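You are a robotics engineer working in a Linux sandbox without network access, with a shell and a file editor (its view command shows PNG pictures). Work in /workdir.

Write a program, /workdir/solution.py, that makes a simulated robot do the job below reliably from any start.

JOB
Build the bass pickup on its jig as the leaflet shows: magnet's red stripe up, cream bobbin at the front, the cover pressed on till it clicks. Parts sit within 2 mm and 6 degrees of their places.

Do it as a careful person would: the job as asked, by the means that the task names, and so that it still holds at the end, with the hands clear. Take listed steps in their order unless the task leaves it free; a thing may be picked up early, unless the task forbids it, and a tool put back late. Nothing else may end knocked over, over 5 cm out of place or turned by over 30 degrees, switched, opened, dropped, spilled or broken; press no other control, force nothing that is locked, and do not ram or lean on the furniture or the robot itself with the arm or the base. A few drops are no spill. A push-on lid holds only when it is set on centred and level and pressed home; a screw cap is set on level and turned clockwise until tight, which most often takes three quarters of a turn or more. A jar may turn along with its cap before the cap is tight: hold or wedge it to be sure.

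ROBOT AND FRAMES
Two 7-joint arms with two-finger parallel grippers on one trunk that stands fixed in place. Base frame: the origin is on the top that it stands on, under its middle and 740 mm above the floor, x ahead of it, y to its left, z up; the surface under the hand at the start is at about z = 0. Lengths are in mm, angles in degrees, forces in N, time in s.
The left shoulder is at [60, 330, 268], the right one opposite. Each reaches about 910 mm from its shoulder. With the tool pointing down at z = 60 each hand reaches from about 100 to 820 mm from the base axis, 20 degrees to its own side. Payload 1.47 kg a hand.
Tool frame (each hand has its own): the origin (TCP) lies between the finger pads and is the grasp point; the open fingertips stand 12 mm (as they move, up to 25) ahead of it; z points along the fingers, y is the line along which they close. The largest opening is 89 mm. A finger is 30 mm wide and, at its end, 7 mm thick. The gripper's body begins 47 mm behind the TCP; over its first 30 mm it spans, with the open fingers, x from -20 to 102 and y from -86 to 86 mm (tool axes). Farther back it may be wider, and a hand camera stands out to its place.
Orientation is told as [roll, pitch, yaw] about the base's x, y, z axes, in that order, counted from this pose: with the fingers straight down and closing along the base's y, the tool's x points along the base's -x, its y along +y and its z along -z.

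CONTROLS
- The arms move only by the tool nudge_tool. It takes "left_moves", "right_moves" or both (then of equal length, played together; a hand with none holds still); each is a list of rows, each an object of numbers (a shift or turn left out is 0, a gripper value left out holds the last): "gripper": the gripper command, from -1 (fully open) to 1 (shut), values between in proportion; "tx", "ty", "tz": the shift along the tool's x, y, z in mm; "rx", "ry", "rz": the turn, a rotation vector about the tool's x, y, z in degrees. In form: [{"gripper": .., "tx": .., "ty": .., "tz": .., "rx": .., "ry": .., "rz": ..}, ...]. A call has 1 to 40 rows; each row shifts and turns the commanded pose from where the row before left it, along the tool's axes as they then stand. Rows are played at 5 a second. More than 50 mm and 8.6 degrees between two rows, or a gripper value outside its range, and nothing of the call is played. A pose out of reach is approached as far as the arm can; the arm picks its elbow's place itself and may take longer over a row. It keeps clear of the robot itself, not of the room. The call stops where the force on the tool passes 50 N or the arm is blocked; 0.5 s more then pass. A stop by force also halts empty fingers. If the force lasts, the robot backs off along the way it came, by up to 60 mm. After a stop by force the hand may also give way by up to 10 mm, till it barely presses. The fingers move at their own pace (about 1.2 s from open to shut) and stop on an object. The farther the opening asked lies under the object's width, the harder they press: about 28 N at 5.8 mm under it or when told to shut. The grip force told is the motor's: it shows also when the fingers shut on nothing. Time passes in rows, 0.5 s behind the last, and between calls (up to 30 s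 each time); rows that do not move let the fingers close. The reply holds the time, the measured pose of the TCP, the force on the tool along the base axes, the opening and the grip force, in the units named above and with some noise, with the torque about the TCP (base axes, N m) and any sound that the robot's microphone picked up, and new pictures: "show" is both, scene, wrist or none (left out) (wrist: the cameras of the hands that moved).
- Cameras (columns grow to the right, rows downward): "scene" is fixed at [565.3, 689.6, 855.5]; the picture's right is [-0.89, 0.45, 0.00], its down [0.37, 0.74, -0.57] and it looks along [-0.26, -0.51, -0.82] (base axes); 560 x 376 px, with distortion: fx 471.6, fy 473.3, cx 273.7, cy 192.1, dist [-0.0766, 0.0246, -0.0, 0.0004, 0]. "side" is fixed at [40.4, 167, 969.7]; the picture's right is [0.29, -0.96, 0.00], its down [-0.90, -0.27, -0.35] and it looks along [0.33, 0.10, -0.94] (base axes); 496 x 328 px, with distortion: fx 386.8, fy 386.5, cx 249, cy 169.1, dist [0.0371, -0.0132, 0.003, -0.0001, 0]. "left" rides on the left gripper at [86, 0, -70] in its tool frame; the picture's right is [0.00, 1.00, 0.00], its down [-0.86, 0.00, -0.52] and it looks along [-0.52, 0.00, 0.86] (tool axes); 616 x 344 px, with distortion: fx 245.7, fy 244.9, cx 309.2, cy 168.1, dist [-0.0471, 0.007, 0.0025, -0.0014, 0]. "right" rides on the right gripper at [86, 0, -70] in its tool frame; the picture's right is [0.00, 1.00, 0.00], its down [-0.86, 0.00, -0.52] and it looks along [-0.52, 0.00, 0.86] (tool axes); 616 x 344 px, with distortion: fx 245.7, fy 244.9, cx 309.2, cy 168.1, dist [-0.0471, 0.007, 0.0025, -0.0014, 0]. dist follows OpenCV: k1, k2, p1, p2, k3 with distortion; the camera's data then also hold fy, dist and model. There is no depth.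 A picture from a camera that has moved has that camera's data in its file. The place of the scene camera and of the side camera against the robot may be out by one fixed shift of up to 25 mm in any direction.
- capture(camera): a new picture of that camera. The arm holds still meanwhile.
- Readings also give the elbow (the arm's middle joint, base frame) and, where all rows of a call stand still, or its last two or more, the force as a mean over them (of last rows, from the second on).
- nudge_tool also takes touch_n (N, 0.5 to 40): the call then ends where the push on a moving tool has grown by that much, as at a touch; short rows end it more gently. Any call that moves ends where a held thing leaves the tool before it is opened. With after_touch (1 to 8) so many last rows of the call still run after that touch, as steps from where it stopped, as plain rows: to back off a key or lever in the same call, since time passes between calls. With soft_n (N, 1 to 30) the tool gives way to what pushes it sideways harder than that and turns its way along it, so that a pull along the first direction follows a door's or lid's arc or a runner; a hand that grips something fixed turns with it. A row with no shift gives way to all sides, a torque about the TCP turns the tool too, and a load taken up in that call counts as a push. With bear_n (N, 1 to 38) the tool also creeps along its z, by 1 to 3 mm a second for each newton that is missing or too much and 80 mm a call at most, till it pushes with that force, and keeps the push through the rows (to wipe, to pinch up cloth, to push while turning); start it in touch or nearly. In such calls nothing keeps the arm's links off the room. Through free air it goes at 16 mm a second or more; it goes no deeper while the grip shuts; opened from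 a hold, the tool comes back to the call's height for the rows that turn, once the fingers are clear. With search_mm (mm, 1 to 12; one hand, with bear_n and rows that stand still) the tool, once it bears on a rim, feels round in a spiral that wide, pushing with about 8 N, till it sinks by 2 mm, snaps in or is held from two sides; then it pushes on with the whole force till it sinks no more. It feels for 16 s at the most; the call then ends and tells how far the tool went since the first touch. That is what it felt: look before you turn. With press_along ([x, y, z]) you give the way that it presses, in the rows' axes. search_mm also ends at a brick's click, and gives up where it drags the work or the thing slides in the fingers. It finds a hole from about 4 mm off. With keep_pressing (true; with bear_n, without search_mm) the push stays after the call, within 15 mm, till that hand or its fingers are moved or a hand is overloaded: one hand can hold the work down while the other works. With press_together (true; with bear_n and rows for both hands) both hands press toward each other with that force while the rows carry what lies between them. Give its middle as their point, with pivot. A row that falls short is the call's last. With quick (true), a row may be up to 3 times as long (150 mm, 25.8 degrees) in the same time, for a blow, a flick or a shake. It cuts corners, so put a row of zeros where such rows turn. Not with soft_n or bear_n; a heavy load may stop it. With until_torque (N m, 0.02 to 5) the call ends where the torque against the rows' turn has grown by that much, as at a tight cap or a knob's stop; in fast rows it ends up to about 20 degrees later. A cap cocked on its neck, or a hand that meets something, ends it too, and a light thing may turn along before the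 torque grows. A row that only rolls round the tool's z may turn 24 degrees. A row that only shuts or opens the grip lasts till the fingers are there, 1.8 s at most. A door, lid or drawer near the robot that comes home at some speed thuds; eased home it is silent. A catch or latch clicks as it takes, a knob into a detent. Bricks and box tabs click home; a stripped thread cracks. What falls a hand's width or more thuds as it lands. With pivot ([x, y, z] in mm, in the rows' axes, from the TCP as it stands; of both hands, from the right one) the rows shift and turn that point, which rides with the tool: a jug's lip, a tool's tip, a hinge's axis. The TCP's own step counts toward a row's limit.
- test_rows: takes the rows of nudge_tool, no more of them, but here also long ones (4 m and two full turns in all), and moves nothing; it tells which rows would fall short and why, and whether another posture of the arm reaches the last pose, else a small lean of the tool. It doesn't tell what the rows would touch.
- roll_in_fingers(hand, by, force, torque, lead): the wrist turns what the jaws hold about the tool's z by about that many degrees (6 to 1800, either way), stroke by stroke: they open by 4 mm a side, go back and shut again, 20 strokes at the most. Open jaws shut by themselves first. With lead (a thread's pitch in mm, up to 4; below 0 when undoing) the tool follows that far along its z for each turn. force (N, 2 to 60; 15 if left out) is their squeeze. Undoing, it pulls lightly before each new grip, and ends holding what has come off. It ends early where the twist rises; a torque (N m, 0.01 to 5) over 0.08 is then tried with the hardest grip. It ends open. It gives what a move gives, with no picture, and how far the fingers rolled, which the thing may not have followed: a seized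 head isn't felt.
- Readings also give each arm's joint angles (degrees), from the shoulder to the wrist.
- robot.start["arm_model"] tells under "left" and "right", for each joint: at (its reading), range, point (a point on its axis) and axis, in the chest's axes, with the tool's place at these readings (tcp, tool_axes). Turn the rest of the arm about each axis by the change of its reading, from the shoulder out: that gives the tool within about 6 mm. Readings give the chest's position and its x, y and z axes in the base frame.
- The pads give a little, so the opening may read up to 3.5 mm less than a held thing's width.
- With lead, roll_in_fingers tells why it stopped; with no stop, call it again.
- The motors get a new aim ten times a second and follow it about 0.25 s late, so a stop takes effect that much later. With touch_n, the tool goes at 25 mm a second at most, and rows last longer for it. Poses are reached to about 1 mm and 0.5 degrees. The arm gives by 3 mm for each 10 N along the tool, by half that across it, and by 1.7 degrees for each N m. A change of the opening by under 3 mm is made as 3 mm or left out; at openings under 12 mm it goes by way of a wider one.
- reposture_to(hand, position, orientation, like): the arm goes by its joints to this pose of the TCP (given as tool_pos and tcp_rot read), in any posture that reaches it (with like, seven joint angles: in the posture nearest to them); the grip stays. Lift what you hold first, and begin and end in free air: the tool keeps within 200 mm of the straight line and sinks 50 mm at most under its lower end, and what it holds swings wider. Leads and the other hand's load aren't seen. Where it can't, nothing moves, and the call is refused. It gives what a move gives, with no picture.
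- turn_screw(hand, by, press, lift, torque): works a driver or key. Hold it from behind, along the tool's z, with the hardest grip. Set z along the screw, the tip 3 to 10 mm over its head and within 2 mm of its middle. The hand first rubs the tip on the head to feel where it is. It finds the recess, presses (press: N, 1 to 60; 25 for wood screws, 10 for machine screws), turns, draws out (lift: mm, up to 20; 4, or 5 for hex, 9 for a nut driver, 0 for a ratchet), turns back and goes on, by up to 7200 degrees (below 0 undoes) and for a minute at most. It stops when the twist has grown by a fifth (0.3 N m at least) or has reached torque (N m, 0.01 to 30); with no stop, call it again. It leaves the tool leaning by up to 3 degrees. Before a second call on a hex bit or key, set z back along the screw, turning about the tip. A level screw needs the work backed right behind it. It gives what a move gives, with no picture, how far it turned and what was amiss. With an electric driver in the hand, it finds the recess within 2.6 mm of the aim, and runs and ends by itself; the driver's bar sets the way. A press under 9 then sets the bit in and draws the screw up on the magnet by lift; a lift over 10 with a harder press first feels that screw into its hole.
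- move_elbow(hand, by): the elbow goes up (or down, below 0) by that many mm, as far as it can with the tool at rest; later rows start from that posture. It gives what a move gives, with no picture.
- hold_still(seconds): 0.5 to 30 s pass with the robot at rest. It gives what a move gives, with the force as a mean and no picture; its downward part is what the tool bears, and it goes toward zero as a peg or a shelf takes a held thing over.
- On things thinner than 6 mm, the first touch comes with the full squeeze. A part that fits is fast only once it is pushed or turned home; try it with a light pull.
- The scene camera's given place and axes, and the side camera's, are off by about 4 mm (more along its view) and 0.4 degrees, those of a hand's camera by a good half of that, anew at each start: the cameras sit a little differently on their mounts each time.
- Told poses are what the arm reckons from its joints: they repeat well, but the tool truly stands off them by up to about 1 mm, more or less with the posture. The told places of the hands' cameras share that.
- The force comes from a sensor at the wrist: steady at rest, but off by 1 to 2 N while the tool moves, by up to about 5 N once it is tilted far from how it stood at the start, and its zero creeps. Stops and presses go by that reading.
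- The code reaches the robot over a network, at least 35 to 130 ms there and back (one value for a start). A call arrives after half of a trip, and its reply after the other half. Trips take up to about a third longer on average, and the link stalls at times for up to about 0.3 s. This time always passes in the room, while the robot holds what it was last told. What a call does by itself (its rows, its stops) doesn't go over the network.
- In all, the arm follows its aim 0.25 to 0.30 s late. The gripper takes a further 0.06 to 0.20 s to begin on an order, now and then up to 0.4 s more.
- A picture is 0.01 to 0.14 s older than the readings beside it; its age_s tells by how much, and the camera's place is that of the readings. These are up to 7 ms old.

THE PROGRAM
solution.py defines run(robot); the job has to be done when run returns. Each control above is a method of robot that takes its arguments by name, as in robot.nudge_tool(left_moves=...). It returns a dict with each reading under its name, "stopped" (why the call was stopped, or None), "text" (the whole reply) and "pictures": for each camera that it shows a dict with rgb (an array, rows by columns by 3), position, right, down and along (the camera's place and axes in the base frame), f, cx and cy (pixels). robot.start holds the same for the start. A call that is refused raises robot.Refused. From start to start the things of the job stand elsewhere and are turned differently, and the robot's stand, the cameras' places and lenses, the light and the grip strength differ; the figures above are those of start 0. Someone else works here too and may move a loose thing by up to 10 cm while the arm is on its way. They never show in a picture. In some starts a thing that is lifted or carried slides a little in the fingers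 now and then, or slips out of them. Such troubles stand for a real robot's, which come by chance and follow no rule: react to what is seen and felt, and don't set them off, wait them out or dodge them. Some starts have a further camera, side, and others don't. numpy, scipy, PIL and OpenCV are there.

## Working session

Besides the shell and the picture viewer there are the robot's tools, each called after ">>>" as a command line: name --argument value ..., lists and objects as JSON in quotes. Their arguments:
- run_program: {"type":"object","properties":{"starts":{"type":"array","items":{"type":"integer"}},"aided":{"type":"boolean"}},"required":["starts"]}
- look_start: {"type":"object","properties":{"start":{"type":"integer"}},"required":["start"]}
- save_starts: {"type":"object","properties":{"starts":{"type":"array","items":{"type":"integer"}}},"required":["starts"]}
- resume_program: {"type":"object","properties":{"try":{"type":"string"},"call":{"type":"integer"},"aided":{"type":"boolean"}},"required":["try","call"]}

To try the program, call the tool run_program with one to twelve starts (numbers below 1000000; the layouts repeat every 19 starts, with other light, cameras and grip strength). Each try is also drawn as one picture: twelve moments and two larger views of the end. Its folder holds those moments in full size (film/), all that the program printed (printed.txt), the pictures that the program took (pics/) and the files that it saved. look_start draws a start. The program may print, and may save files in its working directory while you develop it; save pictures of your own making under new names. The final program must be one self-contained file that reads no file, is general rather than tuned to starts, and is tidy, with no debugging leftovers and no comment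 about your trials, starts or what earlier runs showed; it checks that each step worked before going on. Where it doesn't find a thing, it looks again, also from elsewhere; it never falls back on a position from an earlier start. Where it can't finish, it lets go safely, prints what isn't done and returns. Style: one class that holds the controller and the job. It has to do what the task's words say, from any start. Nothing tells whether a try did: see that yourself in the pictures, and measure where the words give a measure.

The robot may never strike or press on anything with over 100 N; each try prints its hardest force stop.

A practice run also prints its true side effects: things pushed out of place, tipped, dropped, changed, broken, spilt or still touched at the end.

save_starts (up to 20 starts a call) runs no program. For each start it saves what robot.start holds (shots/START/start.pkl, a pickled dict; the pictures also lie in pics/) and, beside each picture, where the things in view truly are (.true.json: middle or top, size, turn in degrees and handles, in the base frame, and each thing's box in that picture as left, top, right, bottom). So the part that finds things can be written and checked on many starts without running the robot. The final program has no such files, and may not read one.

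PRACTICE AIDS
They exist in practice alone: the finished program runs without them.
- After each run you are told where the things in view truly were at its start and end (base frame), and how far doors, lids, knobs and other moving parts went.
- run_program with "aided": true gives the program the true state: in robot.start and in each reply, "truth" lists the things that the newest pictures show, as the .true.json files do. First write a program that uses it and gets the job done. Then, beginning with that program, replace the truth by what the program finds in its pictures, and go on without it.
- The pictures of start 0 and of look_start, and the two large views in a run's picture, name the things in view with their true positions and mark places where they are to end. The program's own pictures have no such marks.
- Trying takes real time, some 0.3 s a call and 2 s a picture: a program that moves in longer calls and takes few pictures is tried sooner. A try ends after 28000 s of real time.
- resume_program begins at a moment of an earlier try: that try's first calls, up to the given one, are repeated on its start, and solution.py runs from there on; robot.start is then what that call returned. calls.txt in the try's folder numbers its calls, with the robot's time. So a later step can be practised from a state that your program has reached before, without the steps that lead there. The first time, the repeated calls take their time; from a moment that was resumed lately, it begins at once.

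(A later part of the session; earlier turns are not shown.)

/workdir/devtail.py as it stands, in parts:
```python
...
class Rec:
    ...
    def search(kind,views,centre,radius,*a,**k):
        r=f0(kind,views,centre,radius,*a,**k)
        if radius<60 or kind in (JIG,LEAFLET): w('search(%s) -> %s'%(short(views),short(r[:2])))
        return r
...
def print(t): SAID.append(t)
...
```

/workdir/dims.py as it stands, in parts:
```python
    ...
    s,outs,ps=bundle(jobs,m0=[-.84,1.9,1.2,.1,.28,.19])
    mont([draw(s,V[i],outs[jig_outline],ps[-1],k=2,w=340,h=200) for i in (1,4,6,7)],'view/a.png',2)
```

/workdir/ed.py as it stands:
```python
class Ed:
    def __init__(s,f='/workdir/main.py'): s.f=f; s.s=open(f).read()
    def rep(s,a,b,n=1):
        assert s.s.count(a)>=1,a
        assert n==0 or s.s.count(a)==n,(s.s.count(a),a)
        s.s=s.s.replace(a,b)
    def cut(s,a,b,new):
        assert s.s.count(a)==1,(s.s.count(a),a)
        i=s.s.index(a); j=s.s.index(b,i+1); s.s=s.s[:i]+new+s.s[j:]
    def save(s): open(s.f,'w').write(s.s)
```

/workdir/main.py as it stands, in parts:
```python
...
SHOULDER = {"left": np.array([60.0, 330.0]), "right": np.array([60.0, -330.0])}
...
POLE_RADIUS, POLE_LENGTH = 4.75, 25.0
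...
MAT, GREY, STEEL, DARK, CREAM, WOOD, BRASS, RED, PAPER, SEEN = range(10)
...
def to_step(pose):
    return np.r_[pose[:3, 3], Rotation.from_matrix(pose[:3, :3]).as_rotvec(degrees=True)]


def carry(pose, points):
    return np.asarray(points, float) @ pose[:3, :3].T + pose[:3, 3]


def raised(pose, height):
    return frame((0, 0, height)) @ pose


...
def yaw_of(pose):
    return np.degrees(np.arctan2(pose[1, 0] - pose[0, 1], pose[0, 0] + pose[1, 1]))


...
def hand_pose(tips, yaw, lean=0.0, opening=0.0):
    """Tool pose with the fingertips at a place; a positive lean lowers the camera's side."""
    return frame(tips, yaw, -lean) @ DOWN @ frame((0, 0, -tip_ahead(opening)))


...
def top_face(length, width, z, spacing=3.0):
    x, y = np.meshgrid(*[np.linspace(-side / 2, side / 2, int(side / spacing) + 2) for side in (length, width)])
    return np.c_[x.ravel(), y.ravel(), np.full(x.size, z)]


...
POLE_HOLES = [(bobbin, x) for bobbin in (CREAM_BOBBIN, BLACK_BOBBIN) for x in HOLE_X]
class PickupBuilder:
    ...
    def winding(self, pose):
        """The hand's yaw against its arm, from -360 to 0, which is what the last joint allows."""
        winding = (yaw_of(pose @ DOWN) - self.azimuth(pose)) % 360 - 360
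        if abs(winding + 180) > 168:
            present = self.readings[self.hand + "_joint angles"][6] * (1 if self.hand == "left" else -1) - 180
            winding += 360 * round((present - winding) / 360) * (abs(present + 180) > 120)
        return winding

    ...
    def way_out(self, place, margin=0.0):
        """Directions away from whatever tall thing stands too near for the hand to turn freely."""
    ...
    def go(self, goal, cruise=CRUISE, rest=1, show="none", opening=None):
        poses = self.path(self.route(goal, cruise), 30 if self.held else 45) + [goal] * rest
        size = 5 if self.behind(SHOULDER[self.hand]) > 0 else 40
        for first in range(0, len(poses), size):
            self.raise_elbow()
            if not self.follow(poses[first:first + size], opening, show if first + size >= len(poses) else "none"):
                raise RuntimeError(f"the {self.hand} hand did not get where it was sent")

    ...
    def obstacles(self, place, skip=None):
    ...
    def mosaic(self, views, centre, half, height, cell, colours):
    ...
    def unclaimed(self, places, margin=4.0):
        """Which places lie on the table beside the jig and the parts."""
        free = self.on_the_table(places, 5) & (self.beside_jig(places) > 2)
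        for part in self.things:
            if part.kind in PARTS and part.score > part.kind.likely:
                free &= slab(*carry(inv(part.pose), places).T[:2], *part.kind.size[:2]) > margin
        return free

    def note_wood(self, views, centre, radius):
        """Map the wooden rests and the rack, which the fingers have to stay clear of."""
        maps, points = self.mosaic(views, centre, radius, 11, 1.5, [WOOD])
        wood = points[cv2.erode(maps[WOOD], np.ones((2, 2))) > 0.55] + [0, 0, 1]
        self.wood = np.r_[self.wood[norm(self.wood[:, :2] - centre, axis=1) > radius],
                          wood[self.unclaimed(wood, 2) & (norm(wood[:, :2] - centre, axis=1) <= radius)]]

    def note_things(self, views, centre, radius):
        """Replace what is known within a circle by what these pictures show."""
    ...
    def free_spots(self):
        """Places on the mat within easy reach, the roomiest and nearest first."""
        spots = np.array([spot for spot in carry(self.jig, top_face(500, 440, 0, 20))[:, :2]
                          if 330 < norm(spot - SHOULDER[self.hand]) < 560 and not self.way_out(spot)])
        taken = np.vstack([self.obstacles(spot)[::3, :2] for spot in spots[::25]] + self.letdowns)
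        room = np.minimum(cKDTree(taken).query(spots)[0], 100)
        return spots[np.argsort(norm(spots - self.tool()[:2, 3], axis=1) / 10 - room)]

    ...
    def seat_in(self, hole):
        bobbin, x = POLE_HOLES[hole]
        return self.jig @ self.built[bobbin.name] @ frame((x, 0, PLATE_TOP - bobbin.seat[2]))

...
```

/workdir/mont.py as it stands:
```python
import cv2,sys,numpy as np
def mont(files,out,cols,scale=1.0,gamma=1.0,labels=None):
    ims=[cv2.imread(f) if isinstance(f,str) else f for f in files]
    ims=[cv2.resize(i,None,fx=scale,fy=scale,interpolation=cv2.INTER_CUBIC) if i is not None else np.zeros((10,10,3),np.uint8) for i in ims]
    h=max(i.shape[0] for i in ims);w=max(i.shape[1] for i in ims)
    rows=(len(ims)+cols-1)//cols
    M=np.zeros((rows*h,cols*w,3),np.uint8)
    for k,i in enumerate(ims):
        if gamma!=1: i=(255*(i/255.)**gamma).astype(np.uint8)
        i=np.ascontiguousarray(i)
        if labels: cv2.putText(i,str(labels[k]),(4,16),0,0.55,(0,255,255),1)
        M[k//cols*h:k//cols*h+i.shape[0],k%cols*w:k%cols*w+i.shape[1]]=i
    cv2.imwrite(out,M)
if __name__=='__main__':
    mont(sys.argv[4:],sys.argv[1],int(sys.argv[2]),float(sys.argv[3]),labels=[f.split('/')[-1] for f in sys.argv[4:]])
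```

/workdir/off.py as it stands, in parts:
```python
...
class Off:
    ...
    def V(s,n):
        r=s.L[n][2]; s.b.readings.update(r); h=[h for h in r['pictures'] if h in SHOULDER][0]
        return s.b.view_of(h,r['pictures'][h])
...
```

```bash
cd /workdir && grep -n -A5 "fit_pole(6 True" runs/018_start3/trace.txt runs/018_start10/trace.txt | cut -c1-190; for s in 3 10; do grep -n -A12 "fit_pole(7 False" runs/018_start$s/trace.txt | cut -c1-190; done; echo; sed -n 25,125p runs/018_start3/trace.txt | grep -v "choose()" | cut -c1-200
```

```text
runs/018_start3/trace.txt:346:fit_pole(6 True) #281 t646 r1538
runs/018_start3/trace.txt-347- is_filled(6) #281 t646 r1538
runs/018_start3/trace.txt-348-  play#283 [] [354.6,183.6,89.5,-0.3,-0.1,-135.2] F[0.3,-0.5,0.5] op0.0 gf22  
runs/018_start3/trace.txt-349-  play#284 ['touch_n'] [356.1,183.2,71.1,0.0,0.1,-135.2] F[0.1,-0.3,1.2] op0.0 gf21 the force on the tool changed by as much as  
runs/018_start3/trace.txt-350-  play#285 ['touch_n'] [355.7,183.1,70.9,0.0,0.1,-135.2] F[0.3,-0.3,1.1] op0.0 gf21 the force on the tool changed by as much as  
runs/018_start3/trace.txt-351- is_filled -> True
--
runs/018_start10/trace.txt:290:fit_pole(6 True) #235 t541 r1491
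runs/018_start10/trace.txt-291- is_filled(6) #235 t541 r1491
runs/018_start10/trace.txt-292-  play#237 [] [354.7,183.9,88.5,0.2,-0.1,-134.5] F[-0.3,0.1,-0.4] op0.0 gf23  
runs/018_start10/trace.txt-293-  play#238 ['touch_n'] [356.0,182.6,71.4,-0.1,0.0,-134.2] F[-0.6,0.3,0.5] op0.0 gf23 the force on the tool changed by as much as  
runs/018_start10/trace.txt-294-  play#239 ['touch_n'] [356.8,182.6,71.5,-0.1,-0.1,-134.2] F[-0.3,0.1,-0.3] op0.0 gf23 the force on the tool changed by as much as  
runs/018_start10/trace.txt-295- is_filled -> True
352:fit_pole(7 False) #286 t656 r1564
353- survey([554.8,216.7]) #286 t656 r1564
354-  choose() -> <[547.3,219.4,162.1,0.0,0.0,-57.8] c=1.12>
355-  choose() -> <[547.3,219.4,162.1,0.0,0.0,-147.8] c=0.04>
356-  choose() -> <[547.3,219.4,162.1,0.0,0.0,122.2] c=0.04>
357-  choose() -> <[547.3,219.4,162.1,0.0,0.0,32.2] c=1.12>
358-  things [v288 v290 v292 v294] pole 535,205 0.94; lying pole 245,72 0.90; cover 345,72 0.52; pole 108,63 0.47; pole 472,22 0.40; lying pole 407,-70 0.34; pole 126,274 0.34; lying pole 73
359- choose() -> <[535.3,205.4,39.5,0.0,0.0,160.0] c=0.00>
360- measure_pole(<pole [535.3,205.4,0.0,0.0,0.0,0.0] s=0.94> <[535.3,205.4,39.5,0.0,0.0,160.0] c=0.00>) #295 t671 r1593
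361-  search([v296]) -> [<pole [536.3,204.4,0.0,0.0,0.0,0.0] s=0.99>]
362-  fit([v296]) -> [[535.2,204.3,-0.0,-0.0,-0.0,0.0] 0.79]
363- take(<pole [535.2,204.3,-0.0,-0.0,-0.0,0.0] s=0.94> <[535.2,204.3,39.5,-0.0,0.0,160.0] c=0.00>) #296 t676 r1600
364-  play#299 ['touch_n'] [535.7,204.2,38.9,0.1,-0.1,159.8] F[0.2,-0.2,0.7] op16.4 gf0  
296:fit_pole(7 False) #240 t550 r1516
297- survey([331.1,23.3]) #240 t550 r1516
298-  choose() -> <[331.1,23.3,162.1,0.0,0.0,-93.5] c=1.12>
299-  choose() -> <[331.1,23.3,162.1,0.0,0.0,176.5] c=0.04>
300-  choose() -> <[331.1,23.3,162.1,0.0,0.0,86.5] c=0.04>
301-  choose() -> <[331.1,23.3,162.1,0.0,0.0,-3.5] c=1.12>
302-  things [v241 v242 v243 v244] lying pole 339,5 0.95; pole 98,13 0.67; cover 291,21 0.58; pole 147,315 0.41; lying pole 619,142 0.39; pole 124,274 0.35; pole 595,154 0.35; pole 572,129 0
303- choose() -> <[102.9,13.0,40.5,0.0,-12.0,180.0] c=1.75>
304- measure_pole(<pole [97.8,13.0,0.0,0.0,0.0,0.0] s=0.67> <[102.9,13.0,40.5,0.0,-12.0,180.0] c=1.75>) #245 t564 r1545
305-  search([v246]) -> [<pole [97.8,11.0,0.0,0.0,0.0,0.0] s=0.53>]
306-  fit([v246]) -> [[96.2,11.2,0.0,-0.0,-0.0,-0.0] 0.67]
307- take(<pole [96.2,11.2,0.0,-0.0,-0.0,-0.0] s=0.67> <[101.2,11.2,40.5,0.0,-12.0,180.0] c=1.75>) #246 t571 r1556
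308-  play#249 ['touch_n'] [101.9,11.7,40.7,0.1,-12.0,-179.9] F[-0.4,0.4,-0.6] op16.8 gf0  

  fit([v24 v25]) -> [[508.1,173.7,0.2,0.0,0.0,118.7] 0.51]
  align() -> [507.1,172.8,9.5,0.4,-7.3,119.9]
  fit([v24 v25]) -> [[507.6,172.6,9.4,4.1,-7.7,120.0] 0.89]
 take(<baseplate [507.6,172.6,9.4,4.1,-7.7,120.0] s=0.66> <[510.7,170.7,33.2,-7.8,-4.1,-149.5] c=0.06>) #26 t78 r234
  play#29 ['touch_n'] [511.0,171.2,33.3,-7.6,-4.2,-149.3] F[0.3,-0.1,0.6] op88.9 gf0  
  play#30 [] [511.1,171.0,33.4,-7.8,-3.8,-149.5] F[0.3,-0.2,0.7] op81.1 gf27  
 insert([352.8,198.1,20.0,0.0,0.0,-135.0]) #31 t92 r271
  play#32 [] [356.8,196.5,74.1,0.1,0.1,137.0] F[0.4,0.0,0.5] op9.1 gf1 the held thing left the tool; the commanded  
  !! the part slipped out of the fingers #32 t95 r282
recover() #32 t95 r282
fit_part(baseplate True) #33 t96 r284
 is_seated(baseplate) #33 t96 r284
  elbow#35 left [93.1, 488.0, 518.0] -> [31.1, 367.1, 561.9] J[37, -19, -14, 156, -6, 42, -130] None
  search([v34 v36 v37 v38]) -> [<baseplate [356.8,194.1,20.0,0.0,0.0,130.0] s=0.21>]
 is_seated -> False
 survey([356.8,196.5]) #38 t114 r324
  things [v39 v40 v41 v42] pole 216,312 0.93; pole 158,188 0.90; lying pole 244,72 0.87; pole 227,28 0.87; baseplate 403,178 0.82; pole 191,-19 0.80; pole 50,203 0.79; pole 104,62 0.79; black bobbin 4
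 measure(<baseplate [402.8,178.1,18.0,0.0,0.0,50.0] s=0.82> <[402.8,178.1,42.0,0.0,0.0,140.0] c=0.00>) #42 t127 r357
  search([v43 v44]) -> [<baseplate [406.8,176.1,18.0,0.0,0.0,50.0] s=0.84>]
  fit([v43 v44]) -> [[406.7,177.0,17.9,0.0,-0.0,49.1] 0.38]
  align() -> [404.7,175.7,9.5,1.1,1.9,48.9]
  fit([v43 v44]) -> [[403.7,176.5,9.3,-2.1,-0.5,48.2] 0.96]
 take(<baseplate [403.7,176.5,9.3,-2.1,-0.5,48.2] s=0.82> <[402.9,176.9,33.3,-0.5,2.1,138.2] c=0.00>) #44 t140 r385
  play#47 ['touch_n'] [402.6,176.5,32.8,-0.6,2.2,138.2] F[0.1,0.1,0.2] op88.9 gf0  
  play#48 [] [402.8,176.5,33.2,-0.5,2.0,138.3] F[0.2,0.1,0.4] op81.1 gf28  
 insert([352.8,198.1,20.0,0.0,0.0,-135.0]) #49 t149 r406
  fit([v50]) -> [[352.0,197.8,47.1,2.2,0.2,44.7] 0.95]
  hold change [-0.8,0.9,-1.3,2.4,0.2,-0.1]
  play#52 ['touch_n'] [353.5,198.6,51.9,0.0,2.4,135.0] F[0.2,0.0,-0.9] op81.1 gf27 the force on the tool changed by as much as  
  play#53 ['touch_n'] [353.1,198.5,51.4,-0.5,2.2,135.5] F[0.1,-0.1,-1.0] op81.1 gf28 the force on the tool changed by as much as  
  play#54 ['bear_n', 'search_mm', 'press_along'] [353.4,198.7,43.7,0.1,2.1,135.0] F[-2.9,-5.4,8.5] op81.1 gf28  
 play#55 [] [353.4,198.7,43.6,0.1,2.0,135.1] F[0.2,-0.1,0.3] op88.4 gf0  
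 is_seated(baseplate) #56 t175 r506
  search([v57 v58 v59 v60]) -> [<baseplate [352.8,198.1,20.0,0.0,0.0,40.0] s=0.86>]
  fit([v57 v58 v59 v60]) -> [[353.2,198.7,20.1,-0.4,-0.3,-135.0] 0.82]
 is_seated -> True
fit_part(magnet False) #60 t191 r541
 measure(<magnet [410.8,127.5,0.0,0.0,0.0,150.0] s=0.26> <[400.4,133.5,26.9,0.0,0.0,150.0] c=2.00>) #60 t191 r541
  search([v62 v63]) -> [<magnet [407.8,129.0,0.0,0.0,0.0,150.0] s=0.67> <magnet [386.8,96.0,0.0,0.0,0.0,150.0] s=0.09>]
  fit([v62 v63]) -> [[408.8,127.8,0.4,0.0,-0.0,148.1] 0.67]
  align() -> [409.5,128.1,1.3,3.8,3.9,150.3]
  fit([v62 v63]) -> [[409.4,128.2,2.6,4.2,5.2,150.6] 0.88]
 take(<magnet [409.4,128.2,2.6,4.2,5.2,150.6] s=0.26> <[403.0,134.0,28.7,4.2,5.2,150.6] c=1.00>) #63 t198 r555
  play#66 ['touch_n'] [403.5,133.5,32.2,4.2,5.4,150.2] F[-0.1,0.3,1.8] op19.2 gf0 the force on the tool changed by as much as  
  play#67 ['touch_n'] [403.7,133.3,32.2,4.2,5.3,150.4] F[-0.1,0.2,1.6] op19.2 gf0 the force on the tool changed by as much as  
  !! the fingers met something beside the magnet #67 t204 r569
recover() #67 t204 r569
fit_part(magnet True) #68 t206 r572
 is_seated(magnet) #68 t206 r572
  search([v69 v70 v71 v72]) -> []
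 is_seated -> False
 survey([409.4,128.2]) #72 t221 r603
  things [v74 v76 v78 v80] lying pole 429,173 0.94; pole 227,27 0.93; pole 216,312 0.93; pole 158,188 0.90; lying pole 244,73 0.87; pole 191,-19 0.80; pole 50,203 0.79; pole 104,62 0.79; cream bobbin 
 measure(<magnet [410.9,128.2,0.0,0.0,0.0,150.0] s=0.63> <[400.5,134.2,26.9,0.0,0.0,150.0] c=2.76>) #80 t235 r634
  search([v82 v83]) -> [<magnet [409.4,128.2,0.0,0.0,0.0,150.0] s=0.68> <magnet [388.4,95.2,0.0,0.0,0.0,150.0] s=0.09>]
  fit([v82 v83]) -> [[409.7,127.8,0.4,0.0,0.0,148.8] 0.66]
  align() -> [410.0,127.7,0.9,4.3,4.8,151.0]
  fit([v82 v83]) -> [[410.1,128.4,2.3,1.5,5.2,151.1] 0.86]
 take(<magnet [410.1,128.4,2.3,1.5,5.2,151.1] s=0.63> <[403.1,133.1,28.5,1.5,5.2,151.1] c=2.23>) #83 t244 r653
  play#86 ['touch_n'] [403.9,132.8,33.1,1.8,5.3,151.0] F[0.3,0.0,1.0] op19.2 gf0 the force on the tool changed by as much as  
  play#87 ['touch_n'] [403.9,132.8,33.1,1.6,5.5,151.1] F[0.0,0.4,1.5] op18.7 gf0 the force on the tool changed by as much as  
  !! the fingers met something beside the magnet #87 t250 r667
recover() #87 t250 r667
fit_part(magnet True) #88 t252 r671
 is_seated(magnet) #88 t252 r671
```

```bash
cd /workdir && for s in 0 18 10 7; do echo "== $s"; grep -n -B3 -A1 "search_mm" runs/018_start$s/trace.txt | grep -v choose | cut -c1-175 | head -46; done
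```

```text
== 0
61-  fit([v45]) -> [[354.4,196.0,46.0,0.0,0.5,45.4] 0.96]
62-  play#47 ['touch_n'] [355.1,197.6,52.0,0.1,0.1,-134.9] F[-0.2,0.3,0.7] op12.0 gf28 the force on the tool changed by as much as  
63-  play#48 ['touch_n'] [355.0,197.7,51.9,0.2,0.1,-134.9] F[-0.4,0.0,0.2] op12.0 gf28 the force on the tool changed by as much as  
64:  play#49 ['bear_n', 'search_mm', 'press_along'] [354.0,197.1,49.0,0.0,-0.1,-134.5] F[-0.6,0.5,-0.2] op12.0 gf28 it sank and bears again, or is held from two 
65- play#50 [] [354.0,197.0,48.8,0.0,0.0,-134.6] F[-0.1,0.1,-0.2] op19.2 gf0  
--
88-  fit([v66]) -> [[347.6,205.8,49.2,0.2,-0.8,45.2] 0.93]
89-  play#68 ['touch_n'] [346.9,205.1,66.4,0.0,-0.3,-135.0] F[-0.2,0.0,0.3] op22.3 gf28 the force on the tool changed by as much as  
90-  play#69 ['touch_n'] [346.7,205.3,66.2,0.0,-0.3,-135.0] F[-0.5,0.2,-0.3] op22.3 gf28 the force on the tool changed by as much as  
91:  play#70 ['bear_n', 'search_mm', 'press_along'] [345.8,205.8,57.6,0.3,-0.3,-134.9] F[-0.2,0.1,1.3] op22.3 gf28 it sank and bears again, or is held from two 
92- play#71 [] [345.8,205.9,57.6,0.3,-0.3,-134.9] F[0.1,0.2,-0.1] op29.2 gf0  
--
117-  fit([v86]) -> [[363.6,189.6,58.6,0.3,0.0,45.4] 0.91]
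118-  play#88 ['touch_n'] [362.9,189.3,69.5,0.3,-0.3,-134.4] F[-0.2,0.3,-0.2] op22.3 gf28 the force on the tool changed by as much as  
119-  play#89 ['touch_n'] [362.7,189.2,69.3,0.2,0.1,-134.5] F[-0.3,0.4,-0.3] op22.3 gf28 the force on the tool changed by as much as  
120:  play#90 ['bear_n', 'search_mm', 'press_along'] [362.3,189.6,66.3,0.0,0.0,-133.6] F[-0.4,-0.4,0.5] op22.3 gf28 it sank and bears again, or is held from two 
121- play#91 [] [362.2,189.7,66.2,0.0,0.0,-133.6] F[-0.3,0.0,-0.2] op29.2 gf0  
--
147-  play#111 ['touch_n'] [366.7,225.9,80.6,-0.3,0.0,-134.4] F[-0.1,0.2,0.7] op9.6 gf28 the force on the tool changed by as much as  
148-  play#112 ['touch_n'] [366.3,225.9,80.5,-0.3,0.0,-134.4] F[-0.4,0.2,0.5] op9.6 gf28 the force on the tool changed by as much as  
149:  play#113 ['bear_n', 'search_mm', 'press_along'] [366.9,227.4,66.2,-0.1,0.0,-135.5] F[-0.8,0.1,1.0] op9.2 gf28 it sank and bears again, or is held from two 
150- play#114 [] [367.3,227.4,66.5,0.0,0.0,-135.4] F[0.1,0.3,0.6] op16.3 gf0  
--
166-  play#130 ['touch_n'] [356.8,216.6,81.8,0.2,-11.9,-134.5] F[-0.2,-0.1,-0.1] op9.2 gf28 the force on the tool changed by as much as  
167-  play#131 ['touch_n'] [357.1,216.4,81.5,0.2,-11.9,-134.5] F[-0.4,0.0,0.1] op9.2 gf29 the force on the tool changed by as much as  
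168:  play#132 ['bear_n', 'search_mm', 'press_along'] [356.2,219.4,68.7,1.0,-11.7,-135.0] F[-0.2,-1.3,0.3] op9.2 gf28 it sank and bears again, or is held from two 
169- play#133 [] [356.3,219.5,68.8,1.0,-11.7,-135.0] F[-0.1,0.0,0.5] op16.3 gf0  
--
185-  play#149 ['touch_n'] [339.8,199.0,80.8,0.2,-0.1,-134.3] F[-0.5,0.1,0.5] op9.6 gf28 the force on the tool changed by as much as  
186-  play#150 ['touch_n'] [340.1,198.9,80.8,0.2,-0.1,-134.4] F[-0.5,0.1,0.4] op9.6 gf28 the force on the tool changed by as much as  
187:  play#151 ['bear_n', 'search_mm', 'press_along'] [339.5,200.8,66.4,0.1,0.0,-134.5] F[-1.1,0.1,1.9] op9.2 gf28 it sank and bears again, or is held from two 
188- play#152 [] [339.7,200.7,66.7,0.1,0.0,-134.4] F[-0.2,0.0,1.0] op16.3 gf0  
--
221-  play#183 ['touch_n'] [383.1,208.3,80.4,0.2,-0.2,-134.2] F[0.2,0.1,0.7] op9.2 gf27 the force on the tool changed by as much as  
222-  play#184 ['touch_n'] [383.3,209.2,80.2,0.2,-0.1,-134.0] F[-0.2,0.2,0.0] op9.2 gf28 the force on the tool changed by as much as  
223:  play#185 ['bear_n', 'search_mm', 'press_along'] [383.2,212.3,66.5,0.8,0.0,-134.8] F[-0.3,-0.8,0.9] op9.2 gf28 it sank and bears again, or is held from two 
224- play#186 [] [383.3,212.3,66.9,0.8,0.0,-134.8] F[0.2,-0.3,1.4] op16.1 gf0  
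--
240-  play#202 ['touch_n'] [370.8,196.0,80.5,0.0,0.5,-134.2] F[-0.2,0.2,0.5] op9.6 gf28 the force on the tool changed by as much as  
241-  play#203 ['touch_n'] [370.7,196.1,80.5,0.2,0.3,-134.0] F[-0.3,0.0,0.6] op9.6 gf27 the force on the tool changed by as much as  
242:  play#204 ['bear_n', 'search_mm', 'press_along'] [371.0,198.1,66.2,-0.1,0.2,-134.5] F[-0.1,0.3,1.2] op9.2 gf28 it sank and bears again, or is held from two 
243- play#205 [] [371.1,198.0,66.4,-0.1,0.2,-134.5] F[0.1,-0.2,0.9] op16.3 gf0  
--
259-  play#221 ['touch_n'] [360.3,185.4,81.3,-0.2,-12.3,-133.9] F[-0.1,-0.1,0.5] op9.6 gf28 the force on the tool changed by as much as  
260-  play#222 ['touch_n'] [360.1,185.5,81.4,-0.1,-11.7,-134.0] F[0.0,0.2,0.5] op9.6 gf28 the force on the tool changed by as much as  
261:  play#223 ['bear_n', 'search_mm', 'press_along'] [359.3,188.2,68.7,-0.0,-11.4,-134.6] F[-0.3,-0.3,1.2] op9.2 gf28 it sank and bears again, or is held from two 
== 18
142-  play#115 ['touch_n'] [281.4,0.1,80.2,0.0,0.3,179.8] F[-0.1,-0.1,0.7] op9.6 gf28 the force on the tool changed by as much as  
143-  play#116 ['touch_n'] [281.5,0.0,80.2,0.0,0.3,179.8] F[-0.2,-0.1,0.6] op9.6 gf28 the force on the tool changed by as much as  
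144:  play#117 ['bear_n', 'search_mm', 'press_along'] [283.8,-3.1,66.1,-0.4,0.0,179.6] F[-0.7,0.4,1.3] op9.2 gf27 it sank and bears again, or is held from two 
145- play#118 [] [283.8,-3.1,66.3,-0.4,0.0,179.6] F[-0.1,-0.1,1.0] op16.4 gf0  
--
161-  play#133 ['touch_n'] [299.4,-0.6,81.0,-0.2,0.0,180.0] F[-0.4,0.2,0.4] op9.2 gf28 the force on the tool changed by as much as  
162-  play#134 ['touch_n'] [299.4,-0.7,81.0,-0.2,0.0,180.0] F[0.0,0.1,0.4] op9.2 gf28 the force on the tool changed by as much as  
163:  play#135 ['bear_n', 'search_mm', 'press_along'] [301.7,-3.1,66.0,-0.5,0.0,180.0] F[0.4,0.4,0.8] op9.2 gf28 it sank and bears again, or is held from two 
164- play#136 [] [301.6,-3.1,66.3,-0.5,-0.1,180.0] F[-0.5,0.0,1.0] op16.4 gf0  
--
180-  play#151 ['touch_n'] [319.2,-0.1,80.3,0.1,-0.1,179.7] F[-0.1,0.1,0.5] op9.6 gf28 the force on the tool changed by as much as  
181-  play#152 ['touch_n'] [319.2,0.2,80.3,0.1,-0.1,179.7] F[0.1,0.0,0.7] op9.6 gf28 the force on the tool changed by as much as  
182:  play#153 ['bear_n', 'search_mm', 'press_along'] [319.0,-3.2,66.1,-0.1,-0.2,179.9] F[-0.4,0.2,1.2] op9.6 gf28 it sank and bears again, or is held from two 
183- play#154 [] [319.1,-3.3,66.3,-0.1,-0.2,179.9] F[0.1,-0.3,1.1] op16.4 gf0  
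--
199-  play#169 ['touch_n'] [338.2,0.6,80.6,-0.2,-0.1,-179.9] F[-0.1,-0.1,0.4] op9.6 gf28 the force on the tool changed by as much as  
200-  play#170 ['touch_n'] [338.1,0.3,80.7,-0.2,-0.1,179.5] F[0.0,0.1,0.5] op9.6 gf28 the force on the tool changed by as much as  
201:  play#171 ['bear_n', 'search_mm', 'press_along'] [339.1,-3.2,66.2,-0.3,-0.2,179.6] F[-0.6,-0.3,1.2] op9.2 gf28 it sank and bears again, or is held from two 
202- play#172 [] [339.2,-3.1,66.4,-0.3,-0.2,179.6] F[0.0,0.0,0.5] op16.4 gf0  
--
218-  play#187 ['touch_n'] [280.6,22.1,80.6,0.1,-0.1,180.0] F[-0.2,-0.1,0.7] op9.6 gf28 the force on the tool changed by as much as  
219-  play#188 ['touch_n'] [280.8,22.9,80.7,0.0,-0.1,180.0] F[-0.1,-0.2,0.7] op9.6 gf28 the force on the tool changed by as much as  
220:  play#189 ['bear_n', 'search_mm', 'press_along'] [282.9,20.2,66.3,-0.7,0.3,-179.9] F[-0.7,0.2,1.0] op9.6 gf28 it sank and bears again, or is held from two 
221- play#190 [] [283.1,20.3,66.6,-0.7,0.3,-179.9] F[0.3,0.3,1.1] op16.0 gf0  
--
237-  play#206 ['touch_n'] [301.2,23.4,81.8,0.2,-0.1,180.0] F[0.0,-0.2,0.9] op9.2 gf28 the force on the tool changed by as much as  
238-  play#207 ['touch_n'] [300.9,23.2,81.8,0.2,-0.1,180.0] F[-0.3,-0.1,0.8] op9.2 gf28 the force on the tool changed by as much as  
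239:  play#208 ['bear_n', 'search_mm', 'press_along'] [304.4,22.4,74.7,0.5,-0.3,180.0] F[-0.2,-0.4,0.6] op9.2 gf28 it sank and bears again, or is held from two 
240- play#209 [] [304.4,22.4,74.6,0.4,-0.3,-180.0] F[0.0,-0.2,0.0] op16.4 gf0  
--
256-  play#224 ['touch_n'] [319.0,22.8,80.5,0.1,0.0,179.9] F[-0.2,-0.5,0.1] op9.2 gf28 the force on the tool changed by as much as  
257-  play#225 ['touch_n'] [319.3,23.3,80.5,0.1,0.1,179.9] F[-0.3,-0.4,0.4] op9.2 gf28 the force on the tool changed by as much as  
258:  play#226 ['bear_n', 'search_mm', 'press_along'] [320.9,20.0,66.2,-0.3,0.0,-179.9] F[-0.3,-0.1,1.1] op9.2 gf28 it sank and bears again, or is held from two 
259- play#227 [] [320.9,20.0,66.5,-0.3,0.0,-179.9] F[-0.2,0.2,0.9] op16.4 gf0  
--
292-  play#259 ['touch_n'] [338.8,22.8,81.1,0.0,-0.4,180.0] F[-0.4,-0.3,0.2] op9.6 gf28 the force on the tool changed by as much as  
293-  play#260 ['touch_n'] [338.9,23.2,81.1,0.0,-0.3,180.0] F[-0.1,0.0,0.1] op9.6 gf28 the force on the tool changed by as much as  
294:  play#261 ['bear_n', 'search_mm', 'press_along'] [337.8,22.8,66.5,0.8,-1.3,179.1] F[-0.4,-0.3,0.3] op9.2 gf28 it sank and bears again, or is held from two 
295- play#262 [] [337.9,22.8,66.6,0.8,-1.3,179.1] F[0.1,0.0,0.4] op16.4 gf0  
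== 10
63-  fit([v47]) -> [[354.1,196.5,47.4,0.0,-0.8,45.1] 0.82]
64-  play#49 ['touch_n'] [353.9,197.4,51.2,0.0,-0.2,-135.0] F[-0.8,0.2,-0.1] op12.1 gf28 the force on the tool changed by as much as  
65-  play#50 ['touch_n'] [354.2,197.2,51.2,-0.0,-0.1,-135.0] F[-0.3,-0.1,-0.5] op12.1 gf28 the force on the tool changed by as much as  
66:  play#51 ['bear_n', 'search_mm', 'press_along'] [353.2,197.0,48.2,-0.4,-0.3,-134.0] F[-0.9,0.4,1.6] op12.1 gf28 it sank and bears again, or is held from two 
67- play#52 [] [353.2,197.0,48.2,-0.4,-0.3,-134.0] F[-0.3,0.0,-0.4] op18.9 gf0  
--
90-  fit([v68]) -> [[346.9,204.9,48.2,-0.1,-0.9,45.3] 0.93]
91-  play#70 ['touch_n'] [347.1,205.9,66.9,0.2,-0.3,-134.6] F[-0.4,0.2,0.4] op22.4 gf28 the force on the tool changed by as much as  
92-  play#71 ['touch_n'] [347.6,205.7,66.9,0.2,-0.3,-135.1] F[-0.1,0.0,-0.1] op22.4 gf28 the force on the tool changed by as much as  
93:  play#72 ['bear_n', 'search_mm', 'press_along'] [344.7,207.1,58.2,0.3,0.0,-135.0] F[0.7,-0.7,0.3] op22.4 gf27 it sank and bears again, or is held from two 
94- play#73 [] [344.6,207.1,58.0,0.3,0.0,-135.0] F[-0.1,-0.2,-0.4] op29.2 gf0  
--
149-  fit([v106]) -> [[362.1,189.0,55.9,0.1,-0.5,-135.0] 0.94]
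150-  play#108 ['touch_n'] [351.4,178.1,69.8,0.0,-0.2,-135.0] F[-0.3,-0.2,-1.1] op22.4 gf28 the force on the tool changed by as much as  
151-  play#109 ['touch_n'] [351.3,178.0,69.8,0.0,-0.2,-135.0] F[-0.3,-0.3,-0.9] op22.4 gf28 the force on the tool changed by as much as  
152:  play#110 ['bear_n', 'search_mm', 'press_along'] [350.3,179.3,66.3,1.1,-0.6,-133.9] F[5.9,-6.2,3.9] op22.4 gf28  
153- play#111 [] [350.1,179.4,66.3,1.0,-0.6,-134.1] F[-0.3,-0.3,-0.7] op29.2 gf0  
--
196-  play#147 ['touch_n'] [351.3,213.8,80.2,0.0,-0.1,-134.9] F[-0.3,0.2,-0.3] op9.5 gf28 the force on the tool changed by as much as  
197-  play#148 ['touch_n'] [351.3,213.8,79.9,-0.1,-0.2,-134.9] F[-0.4,0.0,-1.1] op9.5 gf28 the force on the tool changed by as much as  
198:  play#149 ['bear_n', 'search_mm', 'press_along'] [352.3,215.5,66.2,1.0,0.0,-135.0] F[-0.8,-0.9,-0.6] op9.5 gf28 it sank and bears again, or is held from two 
199- play#150 [] [352.4,215.6,66.4,1.0,0.0,-135.0] F[-0.4,0.6,0.1] op16.3 gf0  
--
215-  play#165 ['touch_n'] [338.9,200.0,79.9,0.2,-0.1,-134.8] F[-1.2,0.3,0.4] op9.2 gf28 the force on the tool changed by as much as  
216-  play#166 ['touch_n'] [338.8,200.0,80.0,0.1,0.0,-134.9] F[-0.8,0.1,-0.4] op9.2 gf28 the force on the tool changed by as much as  
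217:  play#167 ['bear_n', 'search_mm', 'press_along'] [338.4,201.9,66.1,0.8,0.0,-134.8] F[-1.0,0.3,0.0] op9.2 gf28 it sank and bears again, or is held from two 
218- play#168 [] [338.7,201.7,66.3,0.8,0.0,-134.8] F[-0.5,0.0,-0.1] op16.3 gf0  
--
312-  play#254 ['touch_n'] [346.8,173.2,82.8,0.2,-11.7,-134.7] F[-0.3,0.5,0.1] op9.2 gf28 the force on the tool changed by as much as  
313-  play#255 ['touch_n'] [346.6,173.0,82.8,0.0,-12.2,-134.2] F[-0.1,-0.1,-0.2] op9.2 gf28 the force on the tool changed by as much as  
314:  play#256 ['bear_n', 'search_mm', 'press_along'] [345.5,175.6,68.6,0.6,-11.4,-134.5] F[0.4,-0.1,-0.1] op9.2 gf28 it sank and bears again, or is held from two 
315- play#257 [] [345.5,175.6,68.9,0.6,-11.4,-134.5] F[0.2,-0.3,0.5] op16.0 gf0  
--
335-  fit([v271]) -> [[354.1,198.1,56.4,-0.2,0.2,-135.2] 0.95]
336-  play#273 ['touch_n'] [354.0,197.7,71.2,0.1,-0.5,-134.7] F[-0.3,0.1,0.3] op52.0 gf28 the force on the tool changed by as much as  
337-  play#274 ['touch_n'] [354.2,197.6,71.3,0.2,-0.4,-134.7] F[-0.4,0.2,-0.3] op52.0 gf28 the force on the tool changed by as much as  
338:  play#275 ['bear_n', 'search_mm', 'press_along'] [353.2,197.1,53.7,0.2,0.5,-134.7] F[-0.1,0.4,-0.2] op52.0 gf28 it sank and bears again, or is held from two 
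339- press_home() #275 t637 r1769
== 7
62-  fit([v47]) -> [[352.3,196.8,48.4,-0.1,-0.7,-135.5] 0.90]
63-  play#49 ['touch_n'] [353.2,198.5,51.1,0.1,-0.2,-135.4] F[-0.3,0.3,0.4] op12.1 gf28 the force on the tool changed by as much as  
64-  play#50 ['touch_n'] [353.3,198.3,51.0,-0.1,0.3,-135.4] F[-0.6,0.0,0.0] op12.1 gf28 the force on the tool changed by as much as  
65:  play#51 ['bear_n', 'search_mm', 'press_along'] [352.9,198.1,48.4,-0.0,0.7,-133.9] F[0.2,0.5,0.8] op12.1 gf28 it sank and bears again, or is held from two 
66- play#52 [] [352.9,198.1,48.3,-0.0,0.7,-133.9] F[-0.1,-0.1,-0.1] op19.1 gf0  
--
174-  play#129 ['touch_n'] [364.7,225.8,80.7,0.2,-0.3,-135.3] F[-0.2,-0.6,0.9] op9.8 gf27 the force on the tool changed by as much as  
175-  play#130 ['touch_n'] [364.5,226.0,80.8,0.2,-0.3,-135.3] F[0.0,-0.4,0.4] op9.8 gf28 the force on the tool changed by as much as  
176:  play#131 ['bear_n', 'search_mm', 'press_along'] [366.6,229.1,66.1,-0.1,-0.1,-135.3] F[-0.1,-0.3,0.7] op9.4 gf28 it sank and bears again, or is held from two 
177- play#132 [] [366.8,229.1,66.3,-0.1,-0.1,-135.3] F[0.4,-0.3,0.6] op16.4 gf0  
--
193-  play#147 ['touch_n'] [350.7,213.1,80.4,0.0,-0.1,-135.3] F[-0.2,-0.3,0.2] op9.4 gf28 the force on the tool changed by as much as  
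194-  play#148 ['touch_n'] [351.1,212.8,80.4,0.0,-0.1,-135.3] F[-0.5,-0.1,0.2] op9.4 gf28 the force on the tool changed by as much as  
195:  play#149 ['bear_n', 'search_mm', 'press_along'] [352.2,213.7,66.1,-0.1,0.0,-135.4] F[-0.4,-0.4,0.5] op9.4 gf28 it sank and bears again, or is held from two 
196- play#150 [] [352.3,213.7,66.3,-0.1,0.0,-135.3] F[-0.3,-0.3,0.6] op16.4 gf0  
--
212-  play#166 ['touch_n'] [337.1,199.8,80.6,0.1,-0.2,-135.1] F[-0.1,-0.5,0.4] op9.8 gf28 the force on the tool changed by as much as  
213-  play#167 ['touch_n'] [336.9,199.8,80.7,0.3,0.0,-135.3] F[-0.1,-0.8,-0.3] op9.8 gf28 the force on the tool changed by as much as  
214:  play#168 ['bear_n', 'search_mm', 'press_along'] [338.8,202.0,66.1,0.1,0.0,-135.3] F[-0.6,-1.3,1.0] op9.8 gf28 it sank and bears again, or is held from two 
215- play#169 [] [338.7,202.1,66.3,0.0,0.0,-135.3] F[-0.1,-0.6,0.8] op16.4 gf0  
--
283-  play#237 ['touch_n'] [359.6,189.4,82.0,0.3,-21.6,-135.5] F[0.2,0.0,-0.3] op9.8 gf28 the force on the tool changed by as much as  
284-  play#238 ['touch_n'] [360.1,189.4,81.8,0.5,-22.1,-135.2] F[0.2,-0.1,0.0] op9.8 gf28 the force on the tool changed by as much as  
285:  play#239 ['bear_n', 'search_mm', 'press_along'] [362.7,191.0,69.8,-0.0,-22.2,-135.0] F[-0.1,-0.2,0.2] op9.4 gf28 it sank and bears again, or is held from two 
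286- play#240 [] [363.1,190.8,70.0,0.1,-22.2,-135.1] F[1.0,-0.9,0.3] op16.0 gf0  
--
314-  play#268 ['touch_n'] [340.4,170.2,80.7,0.1,0.2,-135.3] F[0.1,-0.5,-0.4] op9.4 gf28 the force on the tool changed by as much as  
315-  play#269 ['touch_n'] [340.7,169.9,80.7,0.2,0.2,-135.3] F[0.2,-0.5,-0.3] op9.4 gf28 the force on the tool changed by as much as  
316:  play#270 ['bear_n', 'search_mm', 'press_along'] [342.7,172.6,66.2,0.5,0.0,-135.2] F[-0.2,-0.5,0.5] op9.4 gf28 it sank and bears again, or is held from two 
317- play#271 [] [342.9,172.5,66.5,0.5,0.0,-135.2] F[0.5,-0.6,0.3] op16.4 gf0  
```

```bash
cd /workdir && for s in 18 0 7 10 4 11; do echo "== $s"; grep -A7 "calibrate()" runs/018_start$s/trace.txt | head -0; grep -B1 "lettering() ->" runs/018_start$s/trace.txt | grep "fit(" | cut -c1-120;  grep -B1 "is_seated -> True" runs/018_start$s/trace.txt | grep "fit(" | cut -c1-120; done; python - <<'EOF'
from off import *
for s in (18,0,7,10,4,11):
    o=Off(f'018_start{s}'); print(s,o.b.hand,np.round(to_step(o.b.mount[o.b.hand]),2))
EOF
```

```text
== 18
  fit([v13 v14 v15 v16]) -> [[309.6,10.0,0.0,0.0,0.0,-0.1] 0.95]
  fit([v38 v39 v40 v41]) -> [[309.5,10.5,20.0,0.4,0.0,-0.0] 0.95]
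  fit([v59 v60 v61 v62]) -> [[309.4,10.8,21.1,1.7,-0.0,-0.2] 0.93]
  fit([v79 v80 v81 v82]) -> [[309.7,-0.6,27.8,0.0,-0.0,-0.2] 0.97]
  fit([v99 v100 v101 v102]) -> [[309.6,22.5,27.7,0.5,-0.0,-0.1] 0.88]
  fit([v291 v292 v293 v294]) -> [[310.1,10.5,21.8,-0.1,0.0,-0.2] 0.83]
== 0
  fit([v12 v13 v14 v15]) -> [[354.5,197.5,0.0,0.0,0.0,-134.7] 0.95]
  fit([v34 v35 v36 v37]) -> [[355.1,197.5,20.0,0.4,-0.3,-134.7] 0.88]
  fit([v52 v53 v54 v55]) -> [[354.2,196.2,21.4,1.1,0.0,-134.4] 0.92]
  fit([v73 v74 v75 v77]) -> [[346.5,205.6,27.9,-0.4,-0.1,-134.6] 0.92]
  fit([v93 v94 v95 v96]) -> [[362.9,189.1,27.8,1.8,0.0,-134.0] 0.92]
  fit([v327 v328 v329 v330]) -> [[355.1,197.6,21.7,0.1,0.0,-134.9] 0.80]
== 7
  fit([v13 v14 v15 v16]) -> [[352.6,198.7,0.0,-0.0,0.0,-135.0] 0.98]
  fit([v35 v36 v37 v38]) -> [[352.8,198.8,20.0,-0.0,-0.2,-135.5] 0.84]
  fit([v54 v55 v56 v57]) -> [[352.1,197.9,21.7,0.5,-0.1,-134.1] 0.66]
  fit([v74 v75 v76 v77]) -> [[343.6,206.4,27.8,0.0,0.0,-135.3] 0.85]
  fit([v112 v113 v114 v115]) -> [[360.6,190.5,27.7,0.9,-0.3,-135.1] 0.68]
  fit([v299 v300 v301 v302]) -> [[352.9,198.7,22.1,-0.2,-0.0,-135.1] 0.72]
== 10
  fit([v13 v14 v15 v17]) -> [[353.8,198.0,-0.0,-0.0,0.0,-134.9] 0.95]
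  fit([v36 v37 v38 v39]) -> [[354.0,197.8,20.2,0.0,0.3,-134.9] 0.77]
  fit([v54 v55 v56 v57]) -> [[353.4,196.8,21.6,1.2,0.4,-134.1] 0.85]
  fit([v75 v76 v77 v79]) -> [[344.7,206.7,28.4,-0.6,0.0,-134.9] 0.87]
  fit([v113 v114 v115 v116]) -> [[361.8,190.2,28.3,-0.6,0.1,-134.4] 0.73]
  fit([v284 v285 v286 v287]) -> [[354.1,197.5,21.9,-0.3,0.0,-134.8] 0.75]
== 4
  fit([v13 v14 v15 v16]) -> [[352.6,197.7,0.0,-0.0,-0.0,-134.9] 0.96]
  fit([v37 v38 v39 v40]) -> [[353.0,197.4,19.7,-0.2,-0.1,-135.0] 0.88]
  fit([v57 v58 v59 v60]) -> [[353.5,197.1,21.3,0.6,-0.0,-134.9] 0.84]
  fit([v74 v75 v76 v77]) -> [[345.1,205.3,27.9,-0.8,-0.1,-134.9] 0.92]
  fit([v92 v93 v94 v95]) -> [[361.5,188.8,27.6,0.2,-0.0,-135.2] 0.86]
  fit([v260 v261 v262 v263]) -> [[352.7,197.1,21.5,-0.1,0.0,-135.0] 0.79]
== 11
  fit([v13 v14 v15 v16]) -> [[353.9,198.7,0.0,0.0,-0.0,-134.9] 0.99]
  fit([v35 v36 v37 v38]) -> [[354.3,198.8,20.2,0.2,-0.2,-134.8] 0.90]
  fit([v70 v71 v72 v73]) -> [[354.0,198.5,21.1,1.0,-0.0,-135.0] 0.89]
  fit([v88 v89 v90 v91]) -> [[346.5,206.9,28.1,0.0,-0.1,-135.0] 0.97]
  fit([v105 v106 v107 v108]) -> [[362.6,190.4,28.3,1.3,0.0,-135.4] 0.86]
  fit([v287 v288 v289 v290]) -> [[354.3,198.8,22.0,0.1,-0.2,-134.9] 0.82]
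18 right [-1.39  2.17  6.31  0.27 -0.02  0.02]
0 left [ 2.82 -1.4   0.03  0.07 -0.16 -0.15]
7 left [0.28 1.34 3.29 0.04 0.05 0.02]
10 left [-0.96  3.08 -3.74  0.15  0.13  0.1 ]
4 left [ 1.64 -0.97  1.33  0.11  0.04 -0.  ]
11 left [-0.61  0.4   0.74 -0.07  0.15  0.1 ]
```

```bash
cd /workdir && cat > e1.py <<'EOF'
from ed import Ed
e=Ed()
e.cut('        """Feel with the shut fingers whether','        self.go(raised(pose, 18)','''        """Feel with the shut fingers, turned across the row, whether a pole's top stands over this hole."""
        outward = np.sign(POLE_HOLES[hole][0].seat[1]) * (self.jig[:3, 1])
        top = raised(self.seat_in(hole), POLE_LENGTH)
        pose = min((hand_pose(top[:3, 3] + 5 * outward, yaw_of(top) + turn) for turn in (90, 270)),
                   key=lambda pose: abs(self.winding(pose) + 180))
''')
e.rep("norm(to_step(inv(guess) @ pose)[3:]) > 2:","norm(to_step(inv(guess) @ pose)[3:]) > 3:")
e.cut('        maps, points = self.mosaic(views, centre, radius, 11, 1.5, [WOOD])','    def note_things','''        self.wood = self.wood[norm(self.wood[:, :2] - centre, axis=1) > radius]
        for height in (6, 11):
            maps, points = self.mosaic(views, centre, radius, height, 1.5, [WOOD])
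            wood = points[cv2.erode(maps[WOOD], np.ones((2, 2))) > 0.55] + [0, 0, 1]
            self.wood = np.r_[self.wood, wood[self.unclaimed(wood, 2) & (norm(wood[:, :2] - centre, axis=1) <= radius)]]

    def note_bare_mat(self, views, centre, radius):
        maps, points = self.mosaic(views, centre, radius, 0, 15, [MAT])
        bare = points[cv2.erode(maps[MAT], np.ones((5, 5))) > 0.6][:, :2]
        self.bare = np.r_[self.bare[norm(self.bare - centre, axis=1) > radius], bare[norm(bare - centre, axis=1) <= radius]]

''')
e.rep('''        self.note_wood(views, centre, radius)
        poles''','''        self.note_wood(views, centre, radius)
        self.note_bare_mat(views, centre, radius)
        poles''')
e.rep('''        self.wood = np.zeros((0, 3))
''','''        self.wood = np.zeros((0, 3))
        self.bare = np.zeros((0, 2))
''')
e.cut('        spots = np.array([spot for spot in carry(self.jig, top_face(500','        room = np.minimum(','''        spots = np.array([spot for spot in self.bare if 330 < norm(spot - SHOULDER[self.hand]) < 560
                          and norm(spot - self.jig[:2, 3]) < 330 and not self.way_out(spot)])
        if not len(spots):
            return spots
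        taken = np.vstack([self.obstacles(spot)[::3, :2] for spot in spots[::25]] + self.letdowns)
''')
e.save()
EOF
python e1.py && cat > t1.py <<'EOF'
from off import *
import matplotlib; matplotlib.use('Agg'); import matplotlib.pyplot as plt
fig,ax=plt.subplots(2,3,figsize=(15,10))
for a,run in zip(ax.ravel(),['018_start3','018_start18','018_start4','018_start10','016_start6','017_start15']):
    o=Off(run); b=o.b
    t=next(t for t in o.T if 'things [' in t); n0=int(re.search(r'v(\d+)',t).group(1))
    ns=[n for n in range(n0,n0+16) if isinstance(o.L[n][2],dict) and o.L[n][2].get('pictures')][:8]
    vs=[o.V(n) for n in ns]; b.note_things(vs,b.jig[:2,3],400)
    s=b.free_spots()
    a.plot(*b.bare.T,'.',ms=3); a.plot(*b.wood[:,:2].T,'.',ms=1); a.plot(*s[:24:2].T,'rx'); a.plot(*s[0],'ko')
    for th in b.things:
        if th.score>th.kind.likely: a.plot(*carry(th.pose,th.kind.solid)[:,:2].T,'k.',ms=1)
    a.plot(*carry(b.jig,top_face(148,78,0))[:,:2].T,'g.',ms=1); a.set_aspect(1); a.set_title(run+' %d'%len(s))
plt.tight_layout(); plt.savefig('view/a.png',dpi=70)
EOF
python t1.py
```

```text
Traceback (most recent call last):
  File "/workdir/t1.py", line 2, in <module>
    import matplotlib; matplotlib.use('Agg'); import matplotlib.pyplot as plt
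    ^^^^^^^^^^^^^^^^^
ModuleNotFoundError: No module named 'matplotlib'
```

View /workdir/view/a.png

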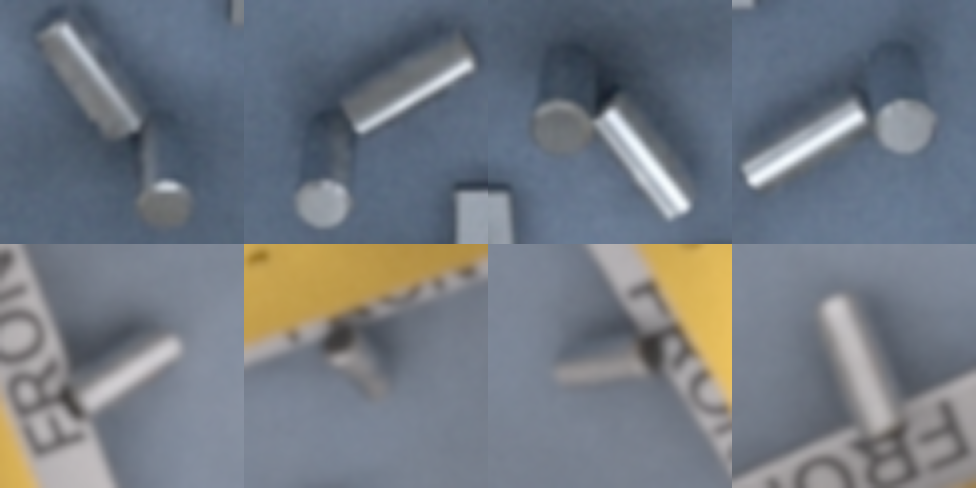

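```bash
cd /workdir && cat > t1.py <<'EOF'
from off import *
ims=[]
for run in ['018_start3','018_start18','018_start4','018_start10','016_start6','017_start15']:
    o=Off(run); b=o.b
    t=next(t for t in o.T if 'things [' in t); n0=int(re.search(r'v(\d+)',t).group(1))
    ns=[n for n in range(n0,n0+16) if isinstance(o.L[n][2],dict) and o.L[n][2].get('pictures')][:8]
    vs=[o.V(n) for n in ns]; b.note_things(vs,b.jig[:2,3],400)
    s=b.free_spots()
    im=np.full((420,420,3),255,np.uint8)
    def dots(P,col,r):
        for p in P: cv2.circle(im,tuple(np.round((p[:2]-b.jig[:2,3])*[.5,-.5]+210).astype(int).tolist()),r,col,-1)
    dots(b.bare,(255,190,150),2); dots(b.wood,(0,140,220),0); dots(s[:24:2],(0,0,255),2); dots(s[:1],(0,0,255),5)
    for th in b.things:
        if th.score>th.kind.likely: dots(carry(th.pose,th.kind.solid),(0,0,0),0)
    dots(carry(b.jig,top_face(148,78,0)),(0,160,0),0)
    cv2.putText(im,run+' %d'%len(s),(5,15),0,.5,(0,0,0)); ims.append(im)
cv2.imwrite('view/a.png',np.vstack([np.hstack(ims[:3]),np.hstack(ims[3:])]))
EOF
python t1.py
```

```text
(no output)
```

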